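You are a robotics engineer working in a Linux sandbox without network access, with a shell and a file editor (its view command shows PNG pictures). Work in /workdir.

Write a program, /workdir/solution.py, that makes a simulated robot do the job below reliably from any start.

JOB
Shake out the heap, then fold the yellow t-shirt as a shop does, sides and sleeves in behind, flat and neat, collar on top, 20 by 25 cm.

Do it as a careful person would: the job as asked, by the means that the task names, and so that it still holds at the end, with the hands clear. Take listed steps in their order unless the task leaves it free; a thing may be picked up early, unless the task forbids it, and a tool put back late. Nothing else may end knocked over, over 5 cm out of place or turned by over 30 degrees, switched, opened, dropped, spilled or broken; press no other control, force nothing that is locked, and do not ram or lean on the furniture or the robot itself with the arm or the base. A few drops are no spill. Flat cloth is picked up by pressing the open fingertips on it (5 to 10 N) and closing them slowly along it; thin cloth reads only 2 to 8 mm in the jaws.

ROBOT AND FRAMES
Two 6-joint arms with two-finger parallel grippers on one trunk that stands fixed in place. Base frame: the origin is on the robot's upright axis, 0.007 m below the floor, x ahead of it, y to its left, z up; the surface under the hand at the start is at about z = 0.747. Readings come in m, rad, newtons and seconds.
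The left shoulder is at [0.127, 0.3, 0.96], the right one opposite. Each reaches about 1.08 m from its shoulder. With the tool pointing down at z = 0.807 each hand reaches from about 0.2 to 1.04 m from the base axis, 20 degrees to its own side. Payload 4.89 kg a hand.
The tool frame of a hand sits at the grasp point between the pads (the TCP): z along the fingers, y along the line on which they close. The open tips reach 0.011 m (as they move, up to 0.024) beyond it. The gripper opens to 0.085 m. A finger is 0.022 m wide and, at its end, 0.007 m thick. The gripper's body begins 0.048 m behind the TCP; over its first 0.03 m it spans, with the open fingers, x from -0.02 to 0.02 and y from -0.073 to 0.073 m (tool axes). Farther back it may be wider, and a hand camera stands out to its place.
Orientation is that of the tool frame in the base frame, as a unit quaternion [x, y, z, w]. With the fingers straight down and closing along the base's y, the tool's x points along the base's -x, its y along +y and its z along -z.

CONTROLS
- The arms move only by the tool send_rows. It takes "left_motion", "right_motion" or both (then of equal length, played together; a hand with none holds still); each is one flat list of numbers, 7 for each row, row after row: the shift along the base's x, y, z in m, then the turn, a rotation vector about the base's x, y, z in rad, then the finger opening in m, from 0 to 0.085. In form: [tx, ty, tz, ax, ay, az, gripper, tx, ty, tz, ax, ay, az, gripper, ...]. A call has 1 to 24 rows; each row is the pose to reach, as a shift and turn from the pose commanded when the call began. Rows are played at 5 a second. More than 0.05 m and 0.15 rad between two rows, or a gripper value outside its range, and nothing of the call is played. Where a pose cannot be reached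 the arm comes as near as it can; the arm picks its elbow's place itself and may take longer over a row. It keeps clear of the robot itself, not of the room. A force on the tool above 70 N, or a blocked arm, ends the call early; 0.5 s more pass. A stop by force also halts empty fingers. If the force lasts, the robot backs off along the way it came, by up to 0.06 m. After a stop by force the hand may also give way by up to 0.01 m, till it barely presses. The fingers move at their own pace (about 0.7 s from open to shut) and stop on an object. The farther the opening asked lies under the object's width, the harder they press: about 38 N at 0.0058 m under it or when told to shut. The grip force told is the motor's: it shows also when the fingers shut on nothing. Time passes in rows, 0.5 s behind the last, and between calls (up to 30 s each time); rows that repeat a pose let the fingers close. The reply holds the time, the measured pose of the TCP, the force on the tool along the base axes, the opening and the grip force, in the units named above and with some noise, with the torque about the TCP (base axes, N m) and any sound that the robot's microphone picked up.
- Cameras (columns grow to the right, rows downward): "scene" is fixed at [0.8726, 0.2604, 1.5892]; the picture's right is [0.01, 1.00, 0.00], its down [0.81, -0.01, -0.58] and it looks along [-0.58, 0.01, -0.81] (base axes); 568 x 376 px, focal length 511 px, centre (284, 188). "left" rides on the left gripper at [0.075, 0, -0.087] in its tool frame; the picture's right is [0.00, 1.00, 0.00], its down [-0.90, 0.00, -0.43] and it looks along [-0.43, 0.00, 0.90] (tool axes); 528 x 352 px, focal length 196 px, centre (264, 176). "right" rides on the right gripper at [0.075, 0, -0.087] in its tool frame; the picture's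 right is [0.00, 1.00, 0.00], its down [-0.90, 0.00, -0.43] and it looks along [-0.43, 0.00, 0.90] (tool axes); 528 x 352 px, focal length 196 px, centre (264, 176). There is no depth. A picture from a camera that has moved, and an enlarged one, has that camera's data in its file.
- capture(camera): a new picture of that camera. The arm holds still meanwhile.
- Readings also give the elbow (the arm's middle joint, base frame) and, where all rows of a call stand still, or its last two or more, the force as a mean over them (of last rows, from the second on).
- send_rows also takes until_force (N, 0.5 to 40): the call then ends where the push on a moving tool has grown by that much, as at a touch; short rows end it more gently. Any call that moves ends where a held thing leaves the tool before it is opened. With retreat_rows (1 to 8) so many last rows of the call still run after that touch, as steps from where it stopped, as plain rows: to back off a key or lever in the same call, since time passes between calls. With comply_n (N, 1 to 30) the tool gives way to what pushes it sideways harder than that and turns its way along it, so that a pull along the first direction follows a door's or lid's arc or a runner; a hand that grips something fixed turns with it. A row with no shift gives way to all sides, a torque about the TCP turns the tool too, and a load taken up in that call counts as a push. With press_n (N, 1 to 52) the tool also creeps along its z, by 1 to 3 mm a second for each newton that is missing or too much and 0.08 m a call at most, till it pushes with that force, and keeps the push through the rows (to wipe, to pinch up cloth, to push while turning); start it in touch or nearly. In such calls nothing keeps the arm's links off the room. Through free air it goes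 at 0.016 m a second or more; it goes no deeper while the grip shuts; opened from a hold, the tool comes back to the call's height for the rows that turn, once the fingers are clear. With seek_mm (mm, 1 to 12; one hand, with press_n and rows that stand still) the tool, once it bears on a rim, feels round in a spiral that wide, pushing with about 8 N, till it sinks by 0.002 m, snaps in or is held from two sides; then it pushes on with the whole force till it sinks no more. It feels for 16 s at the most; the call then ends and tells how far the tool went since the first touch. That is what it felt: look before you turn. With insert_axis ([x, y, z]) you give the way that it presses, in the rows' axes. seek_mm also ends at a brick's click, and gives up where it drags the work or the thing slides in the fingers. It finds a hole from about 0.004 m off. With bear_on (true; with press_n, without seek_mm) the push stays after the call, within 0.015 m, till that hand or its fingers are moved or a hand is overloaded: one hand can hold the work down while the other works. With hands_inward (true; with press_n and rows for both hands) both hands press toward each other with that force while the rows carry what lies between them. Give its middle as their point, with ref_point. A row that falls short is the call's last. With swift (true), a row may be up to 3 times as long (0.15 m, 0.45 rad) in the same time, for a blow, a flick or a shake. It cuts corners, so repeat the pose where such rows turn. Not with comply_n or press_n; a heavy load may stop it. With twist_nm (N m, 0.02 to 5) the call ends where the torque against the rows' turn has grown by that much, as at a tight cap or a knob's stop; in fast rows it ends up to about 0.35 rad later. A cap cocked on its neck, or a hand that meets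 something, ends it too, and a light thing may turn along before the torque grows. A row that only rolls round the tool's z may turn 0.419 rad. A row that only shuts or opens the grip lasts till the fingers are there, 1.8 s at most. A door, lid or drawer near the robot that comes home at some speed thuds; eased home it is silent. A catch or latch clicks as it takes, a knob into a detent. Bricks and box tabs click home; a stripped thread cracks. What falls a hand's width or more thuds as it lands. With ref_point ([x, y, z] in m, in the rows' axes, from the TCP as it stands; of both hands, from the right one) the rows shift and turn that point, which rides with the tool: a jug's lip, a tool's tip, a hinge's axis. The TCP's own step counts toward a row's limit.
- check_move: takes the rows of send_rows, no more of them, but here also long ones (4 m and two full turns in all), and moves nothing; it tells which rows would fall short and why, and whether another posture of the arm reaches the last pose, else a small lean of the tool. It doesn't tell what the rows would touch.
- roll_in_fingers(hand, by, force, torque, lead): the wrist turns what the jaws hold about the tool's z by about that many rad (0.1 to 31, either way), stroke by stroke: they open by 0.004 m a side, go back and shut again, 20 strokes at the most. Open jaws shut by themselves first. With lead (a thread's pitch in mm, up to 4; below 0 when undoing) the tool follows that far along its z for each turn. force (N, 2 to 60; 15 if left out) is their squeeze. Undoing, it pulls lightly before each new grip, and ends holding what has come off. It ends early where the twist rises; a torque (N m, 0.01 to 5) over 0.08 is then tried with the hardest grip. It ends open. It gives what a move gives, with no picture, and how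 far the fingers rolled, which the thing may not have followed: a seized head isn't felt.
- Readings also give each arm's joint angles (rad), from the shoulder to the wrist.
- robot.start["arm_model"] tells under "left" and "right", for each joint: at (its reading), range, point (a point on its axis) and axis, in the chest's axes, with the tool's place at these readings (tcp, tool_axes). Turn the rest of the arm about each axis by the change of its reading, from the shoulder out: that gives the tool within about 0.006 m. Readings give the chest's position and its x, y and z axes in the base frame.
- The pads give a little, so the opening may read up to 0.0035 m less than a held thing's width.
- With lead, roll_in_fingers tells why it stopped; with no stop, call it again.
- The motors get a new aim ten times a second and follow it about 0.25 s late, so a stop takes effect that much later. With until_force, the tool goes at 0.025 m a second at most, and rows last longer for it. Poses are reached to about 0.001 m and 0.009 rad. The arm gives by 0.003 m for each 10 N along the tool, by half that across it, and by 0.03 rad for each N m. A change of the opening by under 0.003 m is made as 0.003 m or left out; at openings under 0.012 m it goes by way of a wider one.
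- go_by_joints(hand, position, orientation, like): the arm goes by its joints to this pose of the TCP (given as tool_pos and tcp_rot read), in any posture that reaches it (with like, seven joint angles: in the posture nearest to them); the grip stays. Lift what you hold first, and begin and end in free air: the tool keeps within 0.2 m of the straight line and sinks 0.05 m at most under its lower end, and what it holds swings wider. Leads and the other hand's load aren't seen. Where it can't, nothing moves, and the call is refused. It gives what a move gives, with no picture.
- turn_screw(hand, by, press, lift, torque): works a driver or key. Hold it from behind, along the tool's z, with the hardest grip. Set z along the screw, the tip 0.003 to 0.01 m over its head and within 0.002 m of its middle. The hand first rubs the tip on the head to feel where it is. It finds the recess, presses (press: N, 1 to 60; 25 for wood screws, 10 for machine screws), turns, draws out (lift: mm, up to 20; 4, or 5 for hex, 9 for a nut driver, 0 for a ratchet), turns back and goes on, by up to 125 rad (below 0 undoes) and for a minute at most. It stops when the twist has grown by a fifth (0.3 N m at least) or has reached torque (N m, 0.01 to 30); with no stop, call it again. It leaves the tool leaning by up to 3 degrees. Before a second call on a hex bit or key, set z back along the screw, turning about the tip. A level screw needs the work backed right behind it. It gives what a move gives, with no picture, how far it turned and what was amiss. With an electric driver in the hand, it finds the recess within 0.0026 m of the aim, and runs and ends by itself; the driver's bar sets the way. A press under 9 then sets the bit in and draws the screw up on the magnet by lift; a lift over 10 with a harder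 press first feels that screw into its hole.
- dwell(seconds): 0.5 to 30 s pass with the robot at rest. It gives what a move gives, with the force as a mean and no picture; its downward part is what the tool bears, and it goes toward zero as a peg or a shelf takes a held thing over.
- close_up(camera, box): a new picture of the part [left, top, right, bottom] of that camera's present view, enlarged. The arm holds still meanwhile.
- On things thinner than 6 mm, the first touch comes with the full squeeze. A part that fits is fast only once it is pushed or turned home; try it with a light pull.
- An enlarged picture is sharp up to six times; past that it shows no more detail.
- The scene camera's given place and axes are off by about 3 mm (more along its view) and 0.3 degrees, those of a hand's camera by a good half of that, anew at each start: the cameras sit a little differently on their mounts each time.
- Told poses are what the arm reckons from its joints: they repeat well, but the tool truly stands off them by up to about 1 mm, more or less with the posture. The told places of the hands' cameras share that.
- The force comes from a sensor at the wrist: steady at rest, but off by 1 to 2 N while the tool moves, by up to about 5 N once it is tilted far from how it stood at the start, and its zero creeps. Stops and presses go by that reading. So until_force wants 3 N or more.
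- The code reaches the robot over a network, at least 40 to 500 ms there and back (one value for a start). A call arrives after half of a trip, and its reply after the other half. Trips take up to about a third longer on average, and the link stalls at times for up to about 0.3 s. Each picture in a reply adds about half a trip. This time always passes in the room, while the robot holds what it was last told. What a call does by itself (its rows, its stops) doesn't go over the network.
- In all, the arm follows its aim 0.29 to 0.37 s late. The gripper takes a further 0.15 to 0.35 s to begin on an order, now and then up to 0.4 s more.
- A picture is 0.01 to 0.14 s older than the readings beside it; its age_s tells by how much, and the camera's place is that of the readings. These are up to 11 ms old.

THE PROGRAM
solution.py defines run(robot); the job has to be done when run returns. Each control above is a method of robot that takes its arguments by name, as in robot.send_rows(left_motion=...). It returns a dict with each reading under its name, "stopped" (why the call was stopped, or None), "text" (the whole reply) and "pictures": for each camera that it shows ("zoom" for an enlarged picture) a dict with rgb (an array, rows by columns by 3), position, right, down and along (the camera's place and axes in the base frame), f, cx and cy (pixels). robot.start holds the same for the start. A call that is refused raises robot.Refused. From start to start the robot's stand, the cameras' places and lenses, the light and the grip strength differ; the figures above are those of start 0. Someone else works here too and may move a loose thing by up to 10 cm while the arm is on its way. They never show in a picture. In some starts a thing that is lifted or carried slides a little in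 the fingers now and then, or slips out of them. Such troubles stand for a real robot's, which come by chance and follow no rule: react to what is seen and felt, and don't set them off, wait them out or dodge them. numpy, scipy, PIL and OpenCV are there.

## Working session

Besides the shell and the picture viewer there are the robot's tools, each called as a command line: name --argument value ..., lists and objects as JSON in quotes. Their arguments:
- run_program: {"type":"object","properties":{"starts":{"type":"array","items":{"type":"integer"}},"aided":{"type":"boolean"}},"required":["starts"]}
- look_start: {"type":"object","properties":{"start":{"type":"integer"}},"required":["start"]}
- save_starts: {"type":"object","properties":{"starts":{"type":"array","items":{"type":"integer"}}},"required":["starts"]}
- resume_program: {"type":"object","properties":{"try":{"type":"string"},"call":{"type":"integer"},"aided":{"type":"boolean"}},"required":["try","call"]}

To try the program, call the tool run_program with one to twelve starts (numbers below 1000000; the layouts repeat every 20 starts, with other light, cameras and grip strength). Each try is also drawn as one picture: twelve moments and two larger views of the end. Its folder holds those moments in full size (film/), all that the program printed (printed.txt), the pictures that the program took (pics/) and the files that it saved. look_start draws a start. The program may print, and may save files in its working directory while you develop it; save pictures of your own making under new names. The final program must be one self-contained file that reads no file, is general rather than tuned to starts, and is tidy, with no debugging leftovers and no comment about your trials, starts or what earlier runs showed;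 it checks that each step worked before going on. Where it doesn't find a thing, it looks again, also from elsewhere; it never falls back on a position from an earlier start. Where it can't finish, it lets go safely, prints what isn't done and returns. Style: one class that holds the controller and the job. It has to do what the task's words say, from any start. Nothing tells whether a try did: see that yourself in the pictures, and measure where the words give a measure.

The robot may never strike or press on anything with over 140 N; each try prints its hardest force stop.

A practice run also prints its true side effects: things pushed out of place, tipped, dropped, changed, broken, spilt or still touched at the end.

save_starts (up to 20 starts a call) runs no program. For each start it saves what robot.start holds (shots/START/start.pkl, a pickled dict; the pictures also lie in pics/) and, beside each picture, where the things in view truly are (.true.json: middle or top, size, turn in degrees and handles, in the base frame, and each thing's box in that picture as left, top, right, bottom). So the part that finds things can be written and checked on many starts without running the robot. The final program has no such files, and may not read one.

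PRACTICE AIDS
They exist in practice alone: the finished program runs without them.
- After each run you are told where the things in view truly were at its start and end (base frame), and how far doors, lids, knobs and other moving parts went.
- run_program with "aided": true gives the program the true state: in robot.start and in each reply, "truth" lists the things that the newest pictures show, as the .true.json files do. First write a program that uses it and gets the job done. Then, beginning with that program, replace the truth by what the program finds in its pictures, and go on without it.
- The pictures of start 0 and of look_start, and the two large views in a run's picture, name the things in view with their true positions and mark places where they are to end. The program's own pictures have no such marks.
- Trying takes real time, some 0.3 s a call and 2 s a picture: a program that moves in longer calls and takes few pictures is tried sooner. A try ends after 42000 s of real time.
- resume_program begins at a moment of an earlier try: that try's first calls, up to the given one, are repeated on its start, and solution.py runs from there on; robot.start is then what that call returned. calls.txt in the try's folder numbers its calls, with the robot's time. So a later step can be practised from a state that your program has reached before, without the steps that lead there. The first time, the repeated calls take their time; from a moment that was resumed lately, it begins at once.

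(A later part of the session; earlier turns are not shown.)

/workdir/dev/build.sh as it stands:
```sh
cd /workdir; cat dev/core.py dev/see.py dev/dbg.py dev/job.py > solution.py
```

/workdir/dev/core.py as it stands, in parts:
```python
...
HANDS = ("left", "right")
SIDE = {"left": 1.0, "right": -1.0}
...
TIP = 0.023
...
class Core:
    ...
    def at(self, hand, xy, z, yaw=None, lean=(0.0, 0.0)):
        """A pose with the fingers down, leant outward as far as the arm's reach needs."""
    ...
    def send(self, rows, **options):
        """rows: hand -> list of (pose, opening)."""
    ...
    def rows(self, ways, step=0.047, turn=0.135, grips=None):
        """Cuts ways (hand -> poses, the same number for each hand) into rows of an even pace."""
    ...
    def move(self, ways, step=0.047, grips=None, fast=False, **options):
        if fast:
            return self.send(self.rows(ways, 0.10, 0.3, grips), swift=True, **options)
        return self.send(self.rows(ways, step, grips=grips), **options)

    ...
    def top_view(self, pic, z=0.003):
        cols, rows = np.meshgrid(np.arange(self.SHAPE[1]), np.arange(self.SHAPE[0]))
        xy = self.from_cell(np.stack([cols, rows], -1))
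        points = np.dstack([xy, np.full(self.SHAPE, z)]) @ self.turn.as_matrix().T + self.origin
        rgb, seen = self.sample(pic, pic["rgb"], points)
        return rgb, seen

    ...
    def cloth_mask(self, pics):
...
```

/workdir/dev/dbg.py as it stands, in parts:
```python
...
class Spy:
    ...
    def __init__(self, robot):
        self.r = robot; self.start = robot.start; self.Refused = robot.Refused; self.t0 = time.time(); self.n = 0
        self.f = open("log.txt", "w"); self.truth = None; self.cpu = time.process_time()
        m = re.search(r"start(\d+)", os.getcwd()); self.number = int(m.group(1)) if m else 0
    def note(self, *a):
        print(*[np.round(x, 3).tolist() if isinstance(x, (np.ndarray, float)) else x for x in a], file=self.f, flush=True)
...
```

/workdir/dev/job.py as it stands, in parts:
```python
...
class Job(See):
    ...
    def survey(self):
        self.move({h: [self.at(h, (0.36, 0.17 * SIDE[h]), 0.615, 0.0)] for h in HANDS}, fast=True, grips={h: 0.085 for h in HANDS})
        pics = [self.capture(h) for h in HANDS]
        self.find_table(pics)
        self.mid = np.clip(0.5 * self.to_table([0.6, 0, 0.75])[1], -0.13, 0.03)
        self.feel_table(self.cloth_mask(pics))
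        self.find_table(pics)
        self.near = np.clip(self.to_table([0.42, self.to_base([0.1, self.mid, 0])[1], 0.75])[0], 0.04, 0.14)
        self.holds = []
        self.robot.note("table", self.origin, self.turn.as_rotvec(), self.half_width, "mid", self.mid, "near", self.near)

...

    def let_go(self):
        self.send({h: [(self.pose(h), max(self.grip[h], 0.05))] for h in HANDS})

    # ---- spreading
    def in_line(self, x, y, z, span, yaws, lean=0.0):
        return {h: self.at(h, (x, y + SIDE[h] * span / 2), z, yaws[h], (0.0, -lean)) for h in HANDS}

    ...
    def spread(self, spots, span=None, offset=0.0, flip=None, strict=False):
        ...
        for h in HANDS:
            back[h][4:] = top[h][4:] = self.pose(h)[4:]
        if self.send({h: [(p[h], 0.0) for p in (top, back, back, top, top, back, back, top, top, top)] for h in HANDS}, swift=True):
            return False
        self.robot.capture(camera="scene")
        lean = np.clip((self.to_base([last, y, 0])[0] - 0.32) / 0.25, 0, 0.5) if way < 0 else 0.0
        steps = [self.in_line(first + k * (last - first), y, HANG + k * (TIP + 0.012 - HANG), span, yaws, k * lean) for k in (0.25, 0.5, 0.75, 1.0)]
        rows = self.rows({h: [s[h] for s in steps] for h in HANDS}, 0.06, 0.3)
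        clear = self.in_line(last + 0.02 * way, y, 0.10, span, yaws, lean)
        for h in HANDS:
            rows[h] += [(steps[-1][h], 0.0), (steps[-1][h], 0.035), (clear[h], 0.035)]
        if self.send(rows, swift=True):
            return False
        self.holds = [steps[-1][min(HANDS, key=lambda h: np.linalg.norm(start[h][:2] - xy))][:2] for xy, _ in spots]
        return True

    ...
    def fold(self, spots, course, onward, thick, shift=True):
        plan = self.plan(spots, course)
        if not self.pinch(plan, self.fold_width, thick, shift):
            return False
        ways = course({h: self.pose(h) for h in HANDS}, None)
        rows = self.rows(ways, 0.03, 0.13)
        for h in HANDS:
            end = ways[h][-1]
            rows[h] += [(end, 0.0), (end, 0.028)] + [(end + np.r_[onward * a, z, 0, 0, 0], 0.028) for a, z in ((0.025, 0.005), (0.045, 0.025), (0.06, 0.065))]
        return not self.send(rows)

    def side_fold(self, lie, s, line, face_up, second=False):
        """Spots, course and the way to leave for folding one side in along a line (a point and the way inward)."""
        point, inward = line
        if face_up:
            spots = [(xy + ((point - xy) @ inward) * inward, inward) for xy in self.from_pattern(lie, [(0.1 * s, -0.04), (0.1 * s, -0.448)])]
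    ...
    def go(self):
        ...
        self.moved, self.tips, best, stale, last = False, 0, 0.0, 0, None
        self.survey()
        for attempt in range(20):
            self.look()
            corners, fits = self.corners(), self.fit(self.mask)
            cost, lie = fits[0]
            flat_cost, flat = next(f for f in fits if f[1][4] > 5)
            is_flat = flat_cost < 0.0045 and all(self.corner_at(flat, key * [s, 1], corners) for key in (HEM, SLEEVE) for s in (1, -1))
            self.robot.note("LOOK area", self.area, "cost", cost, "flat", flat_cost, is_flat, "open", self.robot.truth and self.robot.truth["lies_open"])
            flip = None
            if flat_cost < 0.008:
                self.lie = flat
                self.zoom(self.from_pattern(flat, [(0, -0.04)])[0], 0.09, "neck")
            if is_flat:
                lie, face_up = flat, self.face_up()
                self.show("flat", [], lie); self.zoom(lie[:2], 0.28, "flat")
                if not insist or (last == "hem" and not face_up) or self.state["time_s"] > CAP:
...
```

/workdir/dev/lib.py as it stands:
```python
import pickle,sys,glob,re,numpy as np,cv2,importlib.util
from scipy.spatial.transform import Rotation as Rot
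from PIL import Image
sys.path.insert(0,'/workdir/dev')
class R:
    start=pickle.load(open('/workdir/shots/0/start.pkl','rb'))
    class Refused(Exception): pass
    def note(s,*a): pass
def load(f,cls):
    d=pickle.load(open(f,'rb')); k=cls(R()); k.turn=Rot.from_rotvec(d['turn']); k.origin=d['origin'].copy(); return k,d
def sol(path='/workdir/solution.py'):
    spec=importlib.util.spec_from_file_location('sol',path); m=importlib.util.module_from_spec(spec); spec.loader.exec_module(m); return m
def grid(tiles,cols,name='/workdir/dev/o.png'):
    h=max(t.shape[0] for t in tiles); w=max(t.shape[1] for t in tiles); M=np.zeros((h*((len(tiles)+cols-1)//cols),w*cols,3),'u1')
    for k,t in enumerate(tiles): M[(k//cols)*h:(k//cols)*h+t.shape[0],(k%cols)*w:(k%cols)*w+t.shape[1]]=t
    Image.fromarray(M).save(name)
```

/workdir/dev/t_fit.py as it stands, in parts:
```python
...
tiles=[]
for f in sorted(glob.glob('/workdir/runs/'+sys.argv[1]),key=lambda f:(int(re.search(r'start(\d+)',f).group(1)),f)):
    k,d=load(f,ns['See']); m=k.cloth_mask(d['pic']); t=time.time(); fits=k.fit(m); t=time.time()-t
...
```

```bash
cd /workdir; python3 - <<'E'
s=open('dev/job.py').read()
s=s.replace("[1], -0.13, 0.03)","[1], -0.13, 0.05)")
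old=s[s.index("        self.near = np.clip("):s.index("        self.holds = []\n        self.robot.note(\"table\"")]
s=s.replace(old,'''        self.near = next((x for x in np.arange(0.14, 0.04, -0.01)
                          if not any(self.at(h, (x + 0.47, self.mid + 0.06 * SIDE[h]), TIP, 0.0)[4:].any() for h in HANDS)), 0.04)
''')
old=s[s.index("            rows[h] += [(end, 0.0), (end, 0.028)]"):s.index("        return not self.send(rows)\n\n    def side_fold")]
s=s.replace(old,'''            rows[h] += [(end, 0.0), (end, 0.028)]
            for a, z in ((0.025, 0.005), (0.045, 0.025), (0.055, 0.06)):
                last = rows[h][-1][0]
                pose = self.at(h, end[:2] + onward * a, end[2] + z, end[3], last[4:])
                pose[4:] = last[4:] + (pose[4:] - last[4:]) * min(1, 0.13 / max(np.linalg.norm(pose[4:] - last[4:]), 1e-6))
                rows[h].append((pose, 0.028))
''')
s=s.replace('''        clear = self.in_line(last + 0.02 * way, y, 0.10, span, yaws, lean)
''','''        clear = self.in_line(last + 0.02 * way, y, 0.10, span, yaws, lean)
''')
open('dev/job.py','w').write(s)
E
sh dev/build.sh; time python3 dev/mock.py 2 4 5 7 11 13 | cut -c1-500;  grep -E "^(#42|#52|plan|table)" /tmp/mock/start4/log.txt | cut -c1-250
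```

```text
2 sim 115.8 awake 69 calls 81 {'room': 0.02, 'stretch': 0.799} []
    TRY corners | TRY side b | fold plans [(0.129, 0.12), (0.129, 0.0), (-0.045, 0.0)] | TRY hem | fold plans [(0.097, 0.0), (0.077, 0.0), (0.03, 0.0)] | FOLD face_up False | DONE 0.25 0.204 0.975
4 sim 134.6 awake 84 calls 96 {'room': 0.03, 'stretch': 0.799} []
    TRY corners | TRY hem | fold plans [(0.057, 0.18), (0.081, 0.0), (0.044, 0.0)] | TRY hem | no room 0.125 0.0 | TRY side a | fold plans [(0.166, 0.26), (0.168, 0.05), (-0.044, 0.0)] | TRY hem | fold plans [(0.102, 0.0), (0.076, 0.0), (0.03, 0.0)] | FOLD face_up False | DONE 0.25 0.204 0.974
5 sim 94.8 awake 55 calls 66 {'room': 0.03, 'stretch': 0.798} []
    TRY corners | TRY hem | fold plans [(0.091, 0.0), (0.112, 0.0), (0.03, 0.0)] | FOLD face_up False | DONE 0.248 0.204 0.974
7 sim 96.0 awake 56 calls 67 {'room': 0.044, 'stretch': 0.8} []
    TRY corners | TRY hem | fold plans [(0.065, 0.0), (0.07, 0.14), (0.044, 0.0)] | FOLD face_up True | DONE 0.244 0.202 0.973
11 sim 95.2 awake 56 calls 67 {'room': 0.039, 'stretch': 0.799} []
    TRY corners | TRY hem | fold plans [(0.055, 0.0), (0.099, 0.0), (0.044, 0.0)] | FOLD face_up True | DONE 0.244 0.204 0.972
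13 sim 112.4 awake 67 calls 81 {'room': 0.03, 'stretch': 0.8} []
    TRY corners | TRY side b | TRY hem | fold plans [(0.064, 0.0), (0.082, 0.0), (0.03, 0.0)] | FOLD face_up False | DONE 0.252 0.204 0.966
table [0.306, -0.133, 0.742] [0.0, 0.0, -0.192] 0.676 mid 0.05 near 0.04
plan room 0.194 tilt 0.0 {'left': [0.341, 0.212, 0.023, -0.829, 0.0, 0.0], 'right': [0.371, -0.225, 0.023, 0.794, 0.0, 0.0]}
plan room 0.107 tilt 0.045 {'left': [0.313, -0.036, 0.023, 0.522, 0.0, 0.0], 'right': [0.036, -0.186, 0.023, 0.571, -0.081, 0.126]}
plan room 0.072 tilt 0.12 {'right': [0.033, -0.105, 0.023, -0.794, 0.0, 0.0], 'left': [0.371, -0.185, 0.023, -0.759, -0.275, -0.29]}
#42 real 4 cpu 0.0 sim 63.4 send_rows {'left_motion': 11, 'right_motion': 11, 'swift': True} | l [0.8890029753667708, -0.06986312772004122, 1.2720000000000002] F[0.0, 0.0, 0.0] o0.004 g0.0 | r [0.8267800782757995, -0.38997218283470503, 1.272000000000
plan room 0.055 tilt 0.0 {'right': [0.347, -0.227, 0.023, -0.256, 0.0, 0.0], 'left': [0.042, -0.154, 0.023, -0.187, 0.0, 0.0]}
#52 real 6 cpu 0.4 sim 76.4 send_rows {'left_motion': 6, 'right_motion': 6, 'swift': True} | l [0.31846151754941904, -0.2921209605773504, 0.9020000000000001] F[0.0, 0.0, 0.0] o0.04 g0.0 | r [0.6035774064883737, -0.4216362439407986, 0.9020000000000001
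plan room 0.102 tilt 0.0 {'left': [0.369, 0.293, 0.023, -0.0, 0.0, 0.0], 'right': [0.034, 0.203, 0.023, -0.0, 0.0, 0.0]}
plan room 0.077 tilt 0.0 {'right': [0.369, -0.196, 0.023, -0.0, 0.0, 0.0], 'left': [0.034, -0.105, 0.023, -0.0, 0.0, 0.0]}
plan room 0.03 tilt 0.0 {'left': [0.445, 0.125, 0.023, -1.571, 0.0, 0.0], 'right': [0.445, -0.025, 0.023, 1.571, 0.0, 0.0]}
real	0m40.952s
user	0m52.099s
sys	0m2.363s
```

```bash
cd /workdir; python3 - <<'E'
s=open('dev/job.py').read()
s=s.replace('''    def let_go(self):
''','''    def let_go(self):
        high = [h for h in HANDS if self.grip[h] == 0 and self.pose(h)[2] > 0.1]
        if high:
            self.move({h: [self.at(h, (self.near + 0.1, self.pose(h)[1]), 0.08)] for h in high}, fast=True)
''')
open('dev/job.py','w').write(s)
E
sh dev/build.sh; SEED=1 python3 dev/mock.py 0 3 | cut -c1-400
```

```text
0 sim 92.6 awake 53 calls 66 {'room': 0.018, 'stretch': 0.799} []
    TRY corners | TRY hem | fold plans [(0.085, 0.0), (0.062, 0.0), (0.03, 0.0)] | FOLD face_up False | DONE 0.248 0.204 0.972
3 sim 112.4 awake 66 calls 81 {'room': 0.03, 'stretch': 0.797} []
    TRY corners | TRY side a | TRY hem | fold plans [(0.097, 0.0), (0.077, 0.0), (0.03, 0.0)] | FOLD face_up False | DONE 0.258 0.204 0.94
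```

run_program --starts '[0,1,2,3,4,5,6,10,11,13,14,7]' --aided true

```text
start 0: the program ran to its end; ended at 145 s after 73 calls; force stops 0; side effects: none; picture: runs/008_start0/film.png
truly, at the start (base frame, m): yellow t-shirt middle [0.533, 0.166, 0.782], its own corners (two of the hem, then the upper outer ends) [[0.452, 0.164, 0.748], [0.526, 0.188, 0.748], [0.557, 0.069, 0.748], [0.467, 0.234, 0.75]], the middle of its top edge [0.628, 0.12, 0.748], 17% lying open; blue jeans middle [0.706, 0.759, 0.781], its own corners (two of the hem, then the upper outer ends) [[0.871, 0.826, 0.77], [0.725, 0.861, 0.773], [0.618, 0.852, 0.749], [0.679, 0.76, 0.753]], the middle of its top edge [0.62, 0.769, 0.748], 24% lying open
truly, at the end (base frame, m): yellow t-shirt middle [0.545, 0.074, 0.754], its own corners (two of the hem, then the upper outer ends) [[0.297, 0.199, 0.757], [0.35, -0.052, 0.795], [0.685, -0.025, 0.768], [0.647, 0.227, 0.748]], the middle of its top edge [0.764, 0.052, 0.749], 71% lying open

start 1: the program ran to its end; ended at 150 s after 75 calls; force stops 0; side effects: none; picture: runs/008_start1/film.png
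truly, at the start (base frame, m): yellow t-shirt middle [0.539, 0.138, 0.776], its own corners (two of the hem, then the upper outer ends) [[0.62, 0.14, 0.742], [0.546, 0.115, 0.742], [0.515, 0.234, 0.741], [0.605, 0.07, 0.743]], the middle of its top edge [0.444, 0.183, 0.742], 17% lying open
truly, at the end (base frame, m): yellow t-shirt middle [0.513, 0.13, 0.745], its own corners (two of the hem, then the upper outer ends) [[0.575, 0.395, 0.76], [0.285, 0.303, 0.754], [0.327, -0.05, 0.749], [0.789, 0.124, 0.751]], the middle of its top edge [0.588, -0.066, 0.743], 91% lying open

start 2: the program ran to its end; ended at 151 s after 74 calls; force stops 0; side effects: none; picture: runs/008_start2/film.png
truly, at the start (base frame, m): yellow t-shirt middle [0.679, -0.053, 0.774], its own corners (two of the hem, then the upper outer ends) [[0.758, -0.067, 0.741], [0.681, -0.076, 0.74], [0.674, 0.046, 0.74], [0.73, -0.133, 0.742]], the middle of its top edge [0.595, 0.011, 0.741], 17% lying open
truly, at the end (base frame, m): yellow t-shirt middle [0.683, 0.008, 0.744], its own corners (two of the hem, then the upper outer ends) [[0.501, 0.197, 0.748], [0.425, -0.134, 0.755], [0.766, -0.242, 0.74], [0.756, 0.19, 0.744]], the middle of its top edge [0.899, -0.006, 0.741], 87% lying open

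start 3: the program ran to its end; ended at 159 s after 82 calls; force stops 0; side effects: none; picture: runs/008_start3/film.png
truly, at the start (base frame, m): yellow t-shirt middle [0.628, 0.014, 0.776], its own corners (two of the hem, then the upper outer ends) [[0.578, 0.083, 0.747], [0.587, 0.001, 0.742], [0.62, -0.097, 0.742], [0.557, 0.078, 0.742]], the middle of its top edge [0.683, -0.017, 0.743], 17% lying open
truly, at the end (base frame, m): yellow t-shirt middle [0.616, 0.022, 0.747], its own corners (two of the hem, then the upper outer ends) [[0.449, 0.216, 0.753], [0.397, -0.089, 0.76], [0.686, -0.148, 0.742], [0.733, 0.18, 0.742]], the middle of its top edge [0.833, -0.015, 0.744], 85% lying open

start 4: the program ran to its end; ended at 142 s after 74 calls; force stops 0; side effects: none; picture: runs/008_start4/film.png
truly, at the start (base frame, m): yellow t-shirt middle [0.546, -0.26, 0.771], its own corners (two of the hem, then the upper outer ends) [[0.624, -0.28, 0.737], [0.546, -0.283, 0.737], [0.548, -0.16, 0.737], [0.591, -0.343, 0.738]], the middle of its top edge [0.466, -0.191, 0.737], 17% lying open
truly, at the end (base frame, m): yellow t-shirt middle [0.572, -0.13, 0.741], its own corners (two of the hem, then the upper outer ends) [[0.307, -0.253, 0.747], [0.384, 0.078, 0.737], [0.683, 0.071, 0.737], [0.636, -0.352, 0.741]], the middle of its top edge [0.791, -0.156, 0.741], 88% lying open

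start 5: the program ran to its end; ended at 151 s after 73 calls; force stops 0; side effects: none; picture: runs/008_start5/film.png
truly, at the start (base frame, m): yellow t-shirt middle [0.58, -0.225, 0.77], its own corners (two of the hem, then the upper outer ends) [[0.532, -0.226, 0.74], [0.526, -0.266, 0.74], [0.557, -0.331, 0.739], [0.515, -0.153, 0.74]], the middle of its top edge [0.643, -0.304, 0.74], 17% lying open
truly, at the end (base frame, m): yellow t-shirt middle [0.508, -0.105, 0.744], its own corners (two of the hem, then the upper outer ends) [[0.727, -0.296, 0.74], [0.775, 0.023, 0.745], [0.46, 0.146, 0.74], [0.349, -0.321, 0.739]], the middle of its top edge [0.383, -0.085, 0.758], 84% lying open

start 6: the program ran to its end; ended at 139 s after 62 calls; force stops 0; side effects: none; picture: runs/008_start6/film.png
truly, at the start (base frame, m): yellow t-shirt middle [0.59, -0.222, 0.783], its own corners (two of the hem, then the upper outer ends) [[0.592, -0.251, 0.748], [0.506, -0.221, 0.751], [0.548, -0.231, 0.767], [0.546, -0.316, 0.757]], the middle of its top edge [0.591, -0.14, 0.794], 17% lying open
truly, at the end (base frame, m): yellow t-shirt middle [0.593, -0.045, 0.752], its own corners (two of the hem, then the upper outer ends) [[0.422, 0.155, 0.768], [0.741, 0.106, 0.769], [0.858, -0.138, 0.759], [0.359, -0.177, 0.761]], the middle of its top edge [0.609, -0.254, 0.748], 87% lying open

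start 10: the program ran to its end; ended at 159 s after 75 calls; force stops 0; side effects: none; picture: runs/008_start10/film.png
truly, at the start (base frame, m): yellow t-shirt middle [0.554, -0.184, 0.783], its own corners (two of the hem, then the upper outer ends) [[0.475, -0.163, 0.747], [0.564, -0.167, 0.746], [0.604, -0.177, 0.746], [0.6, -0.112, 0.746]], the middle of its top edge [0.646, -0.205, 0.751], 16% lying open; blue jeans middle [0.858, 0.353, 0.779], its own corners (two of the hem, then the upper outer ends) [[1.034, 0.38, 0.769], [0.899, 0.448, 0.771], [0.793, 0.464, 0.747], [0.831, 0.36, 0.751]], the middle of its top edge [0.776, 0.382, 0.746], 24% lying open
truly, at the end (base frame, m): yellow t-shirt middle [0.511, -0.064, 0.752], its own corners (two of the hem, then the upper outer ends) [[0.777, 0.054, 0.747], [0.725, -0.257, 0.752], [0.386, -0.26, 0.746], [0.461, 0.153, 0.746]], the middle of its top edge [0.403, -0.044, 0.754], 82% lying open

start 11: the program ran to its end; ended at 153 s after 61 calls; force stops 0; side effects: none; picture: runs/008_start11/film.png
truly, at the start (base frame, m): yellow t-shirt middle [0.464, 0.102, 0.772], its own corners (two of the hem, then the upper outer ends) [[0.383, 0.107, 0.738], [0.459, 0.125, 0.738], [0.479, 0.003, 0.737], [0.404, 0.175, 0.739]], the middle of its top edge [0.554, 0.048, 0.738], 17% lying open; blue jeans middle [0.687, 0.678, 0.771], its own corners (two of the hem, then the upper outer ends) [[0.857, 0.731, 0.76], [0.713, 0.779, 0.762], [0.606, 0.779, 0.739], [0.659, 0.681, 0.743]], the middle of its top edge [0.601, 0.695, 0.738], 24% lying open
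truly, at the end (base frame, m): yellow t-shirt middle [0.479, 0.069, 0.742], its own corners (two of the hem, then the upper outer ends) [[0.713, 0.246, 0.738], [0.738, -0.074, 0.745], [0.393, -0.182, 0.753], [0.366, 0.257, 0.738]], the middle of its top edge [0.319, 0.044, 0.761], 87% lying open

start 13: the program ran to its end; ended at 146 s after 75 calls; force stops 0; side effects: none; picture: runs/008_start13/film.png
truly, at the start (base frame, m): yellow t-shirt middle [0.558, 0.23, 0.775], its own corners (two of the hem, then the upper outer ends) [[0.524, 0.297, 0.747], [0.523, 0.201, 0.742], [0.597, 0.125, 0.742], [0.48, 0.314, 0.742]], the middle of its top edge [0.547, 0.299, 0.742], 17% lying open
truly, at the end (base frame, m): yellow t-shirt middle [0.492, 0.112, 0.747], its own corners (two of the hem, then the upper outer ends) [[0.702, 0.311, 0.742], [0.746, 0.019, 0.742], [0.419, -0.113, 0.745], [0.396, 0.292, 0.752]], the middle of its top edge [0.307, 0.078, 0.767], 86% lying open

start 14: the program ran to its end; ended at 147 s after 76 calls; force stops 0; side effects: none; picture: runs/008_start14/film.png
truly, at the start (base frame, m): yellow t-shirt middle [0.603, -0.017, 0.766], its own corners (two of the hem, then the upper outer ends) [[0.683, -0.028, 0.732], [0.606, -0.04, 0.732], [0.594, 0.083, 0.732], [0.657, -0.094, 0.733]], the middle of its top edge [0.516, 0.044, 0.732], 17% lying open
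truly, at the end (base frame, m): yellow t-shirt middle [0.647, 0.04, 0.738], its own corners (two of the hem, then the upper outer ends) [[0.432, 0.198, 0.732], [0.408, -0.091, 0.732], [0.735, -0.183, 0.732], [0.76, 0.266, 0.735]], the middle of its top edge [0.857, 0.046, 0.746], 86% lying open

start 7: the program ran to its end; ended at 141 s after 77 calls; force stops 0; side effects: none; picture: runs/008_start7/film.png
truly, at the start (base frame, m): yellow t-shirt middle [0.533, 0.211, 0.781], its own corners (two of the hem, then the upper outer ends) [[0.453, 0.202, 0.747], [0.525, 0.233, 0.747], [0.566, 0.117, 0.747], [0.461, 0.273, 0.748]], the middle of its top edge [0.632, 0.174, 0.747], 17% lying open
truly, at the end (base frame, m): yellow t-shirt middle [0.483, 0.177, 0.751], its own corners (two of the hem, then the upper outer ends) [[0.538, 0.482, 0.752], [0.246, 0.33, 0.757], [0.318, -0.037, 0.757], [0.75, 0.187, 0.76]], the middle of its top edge [0.561, -0.011, 0.747], 91% lying open
```

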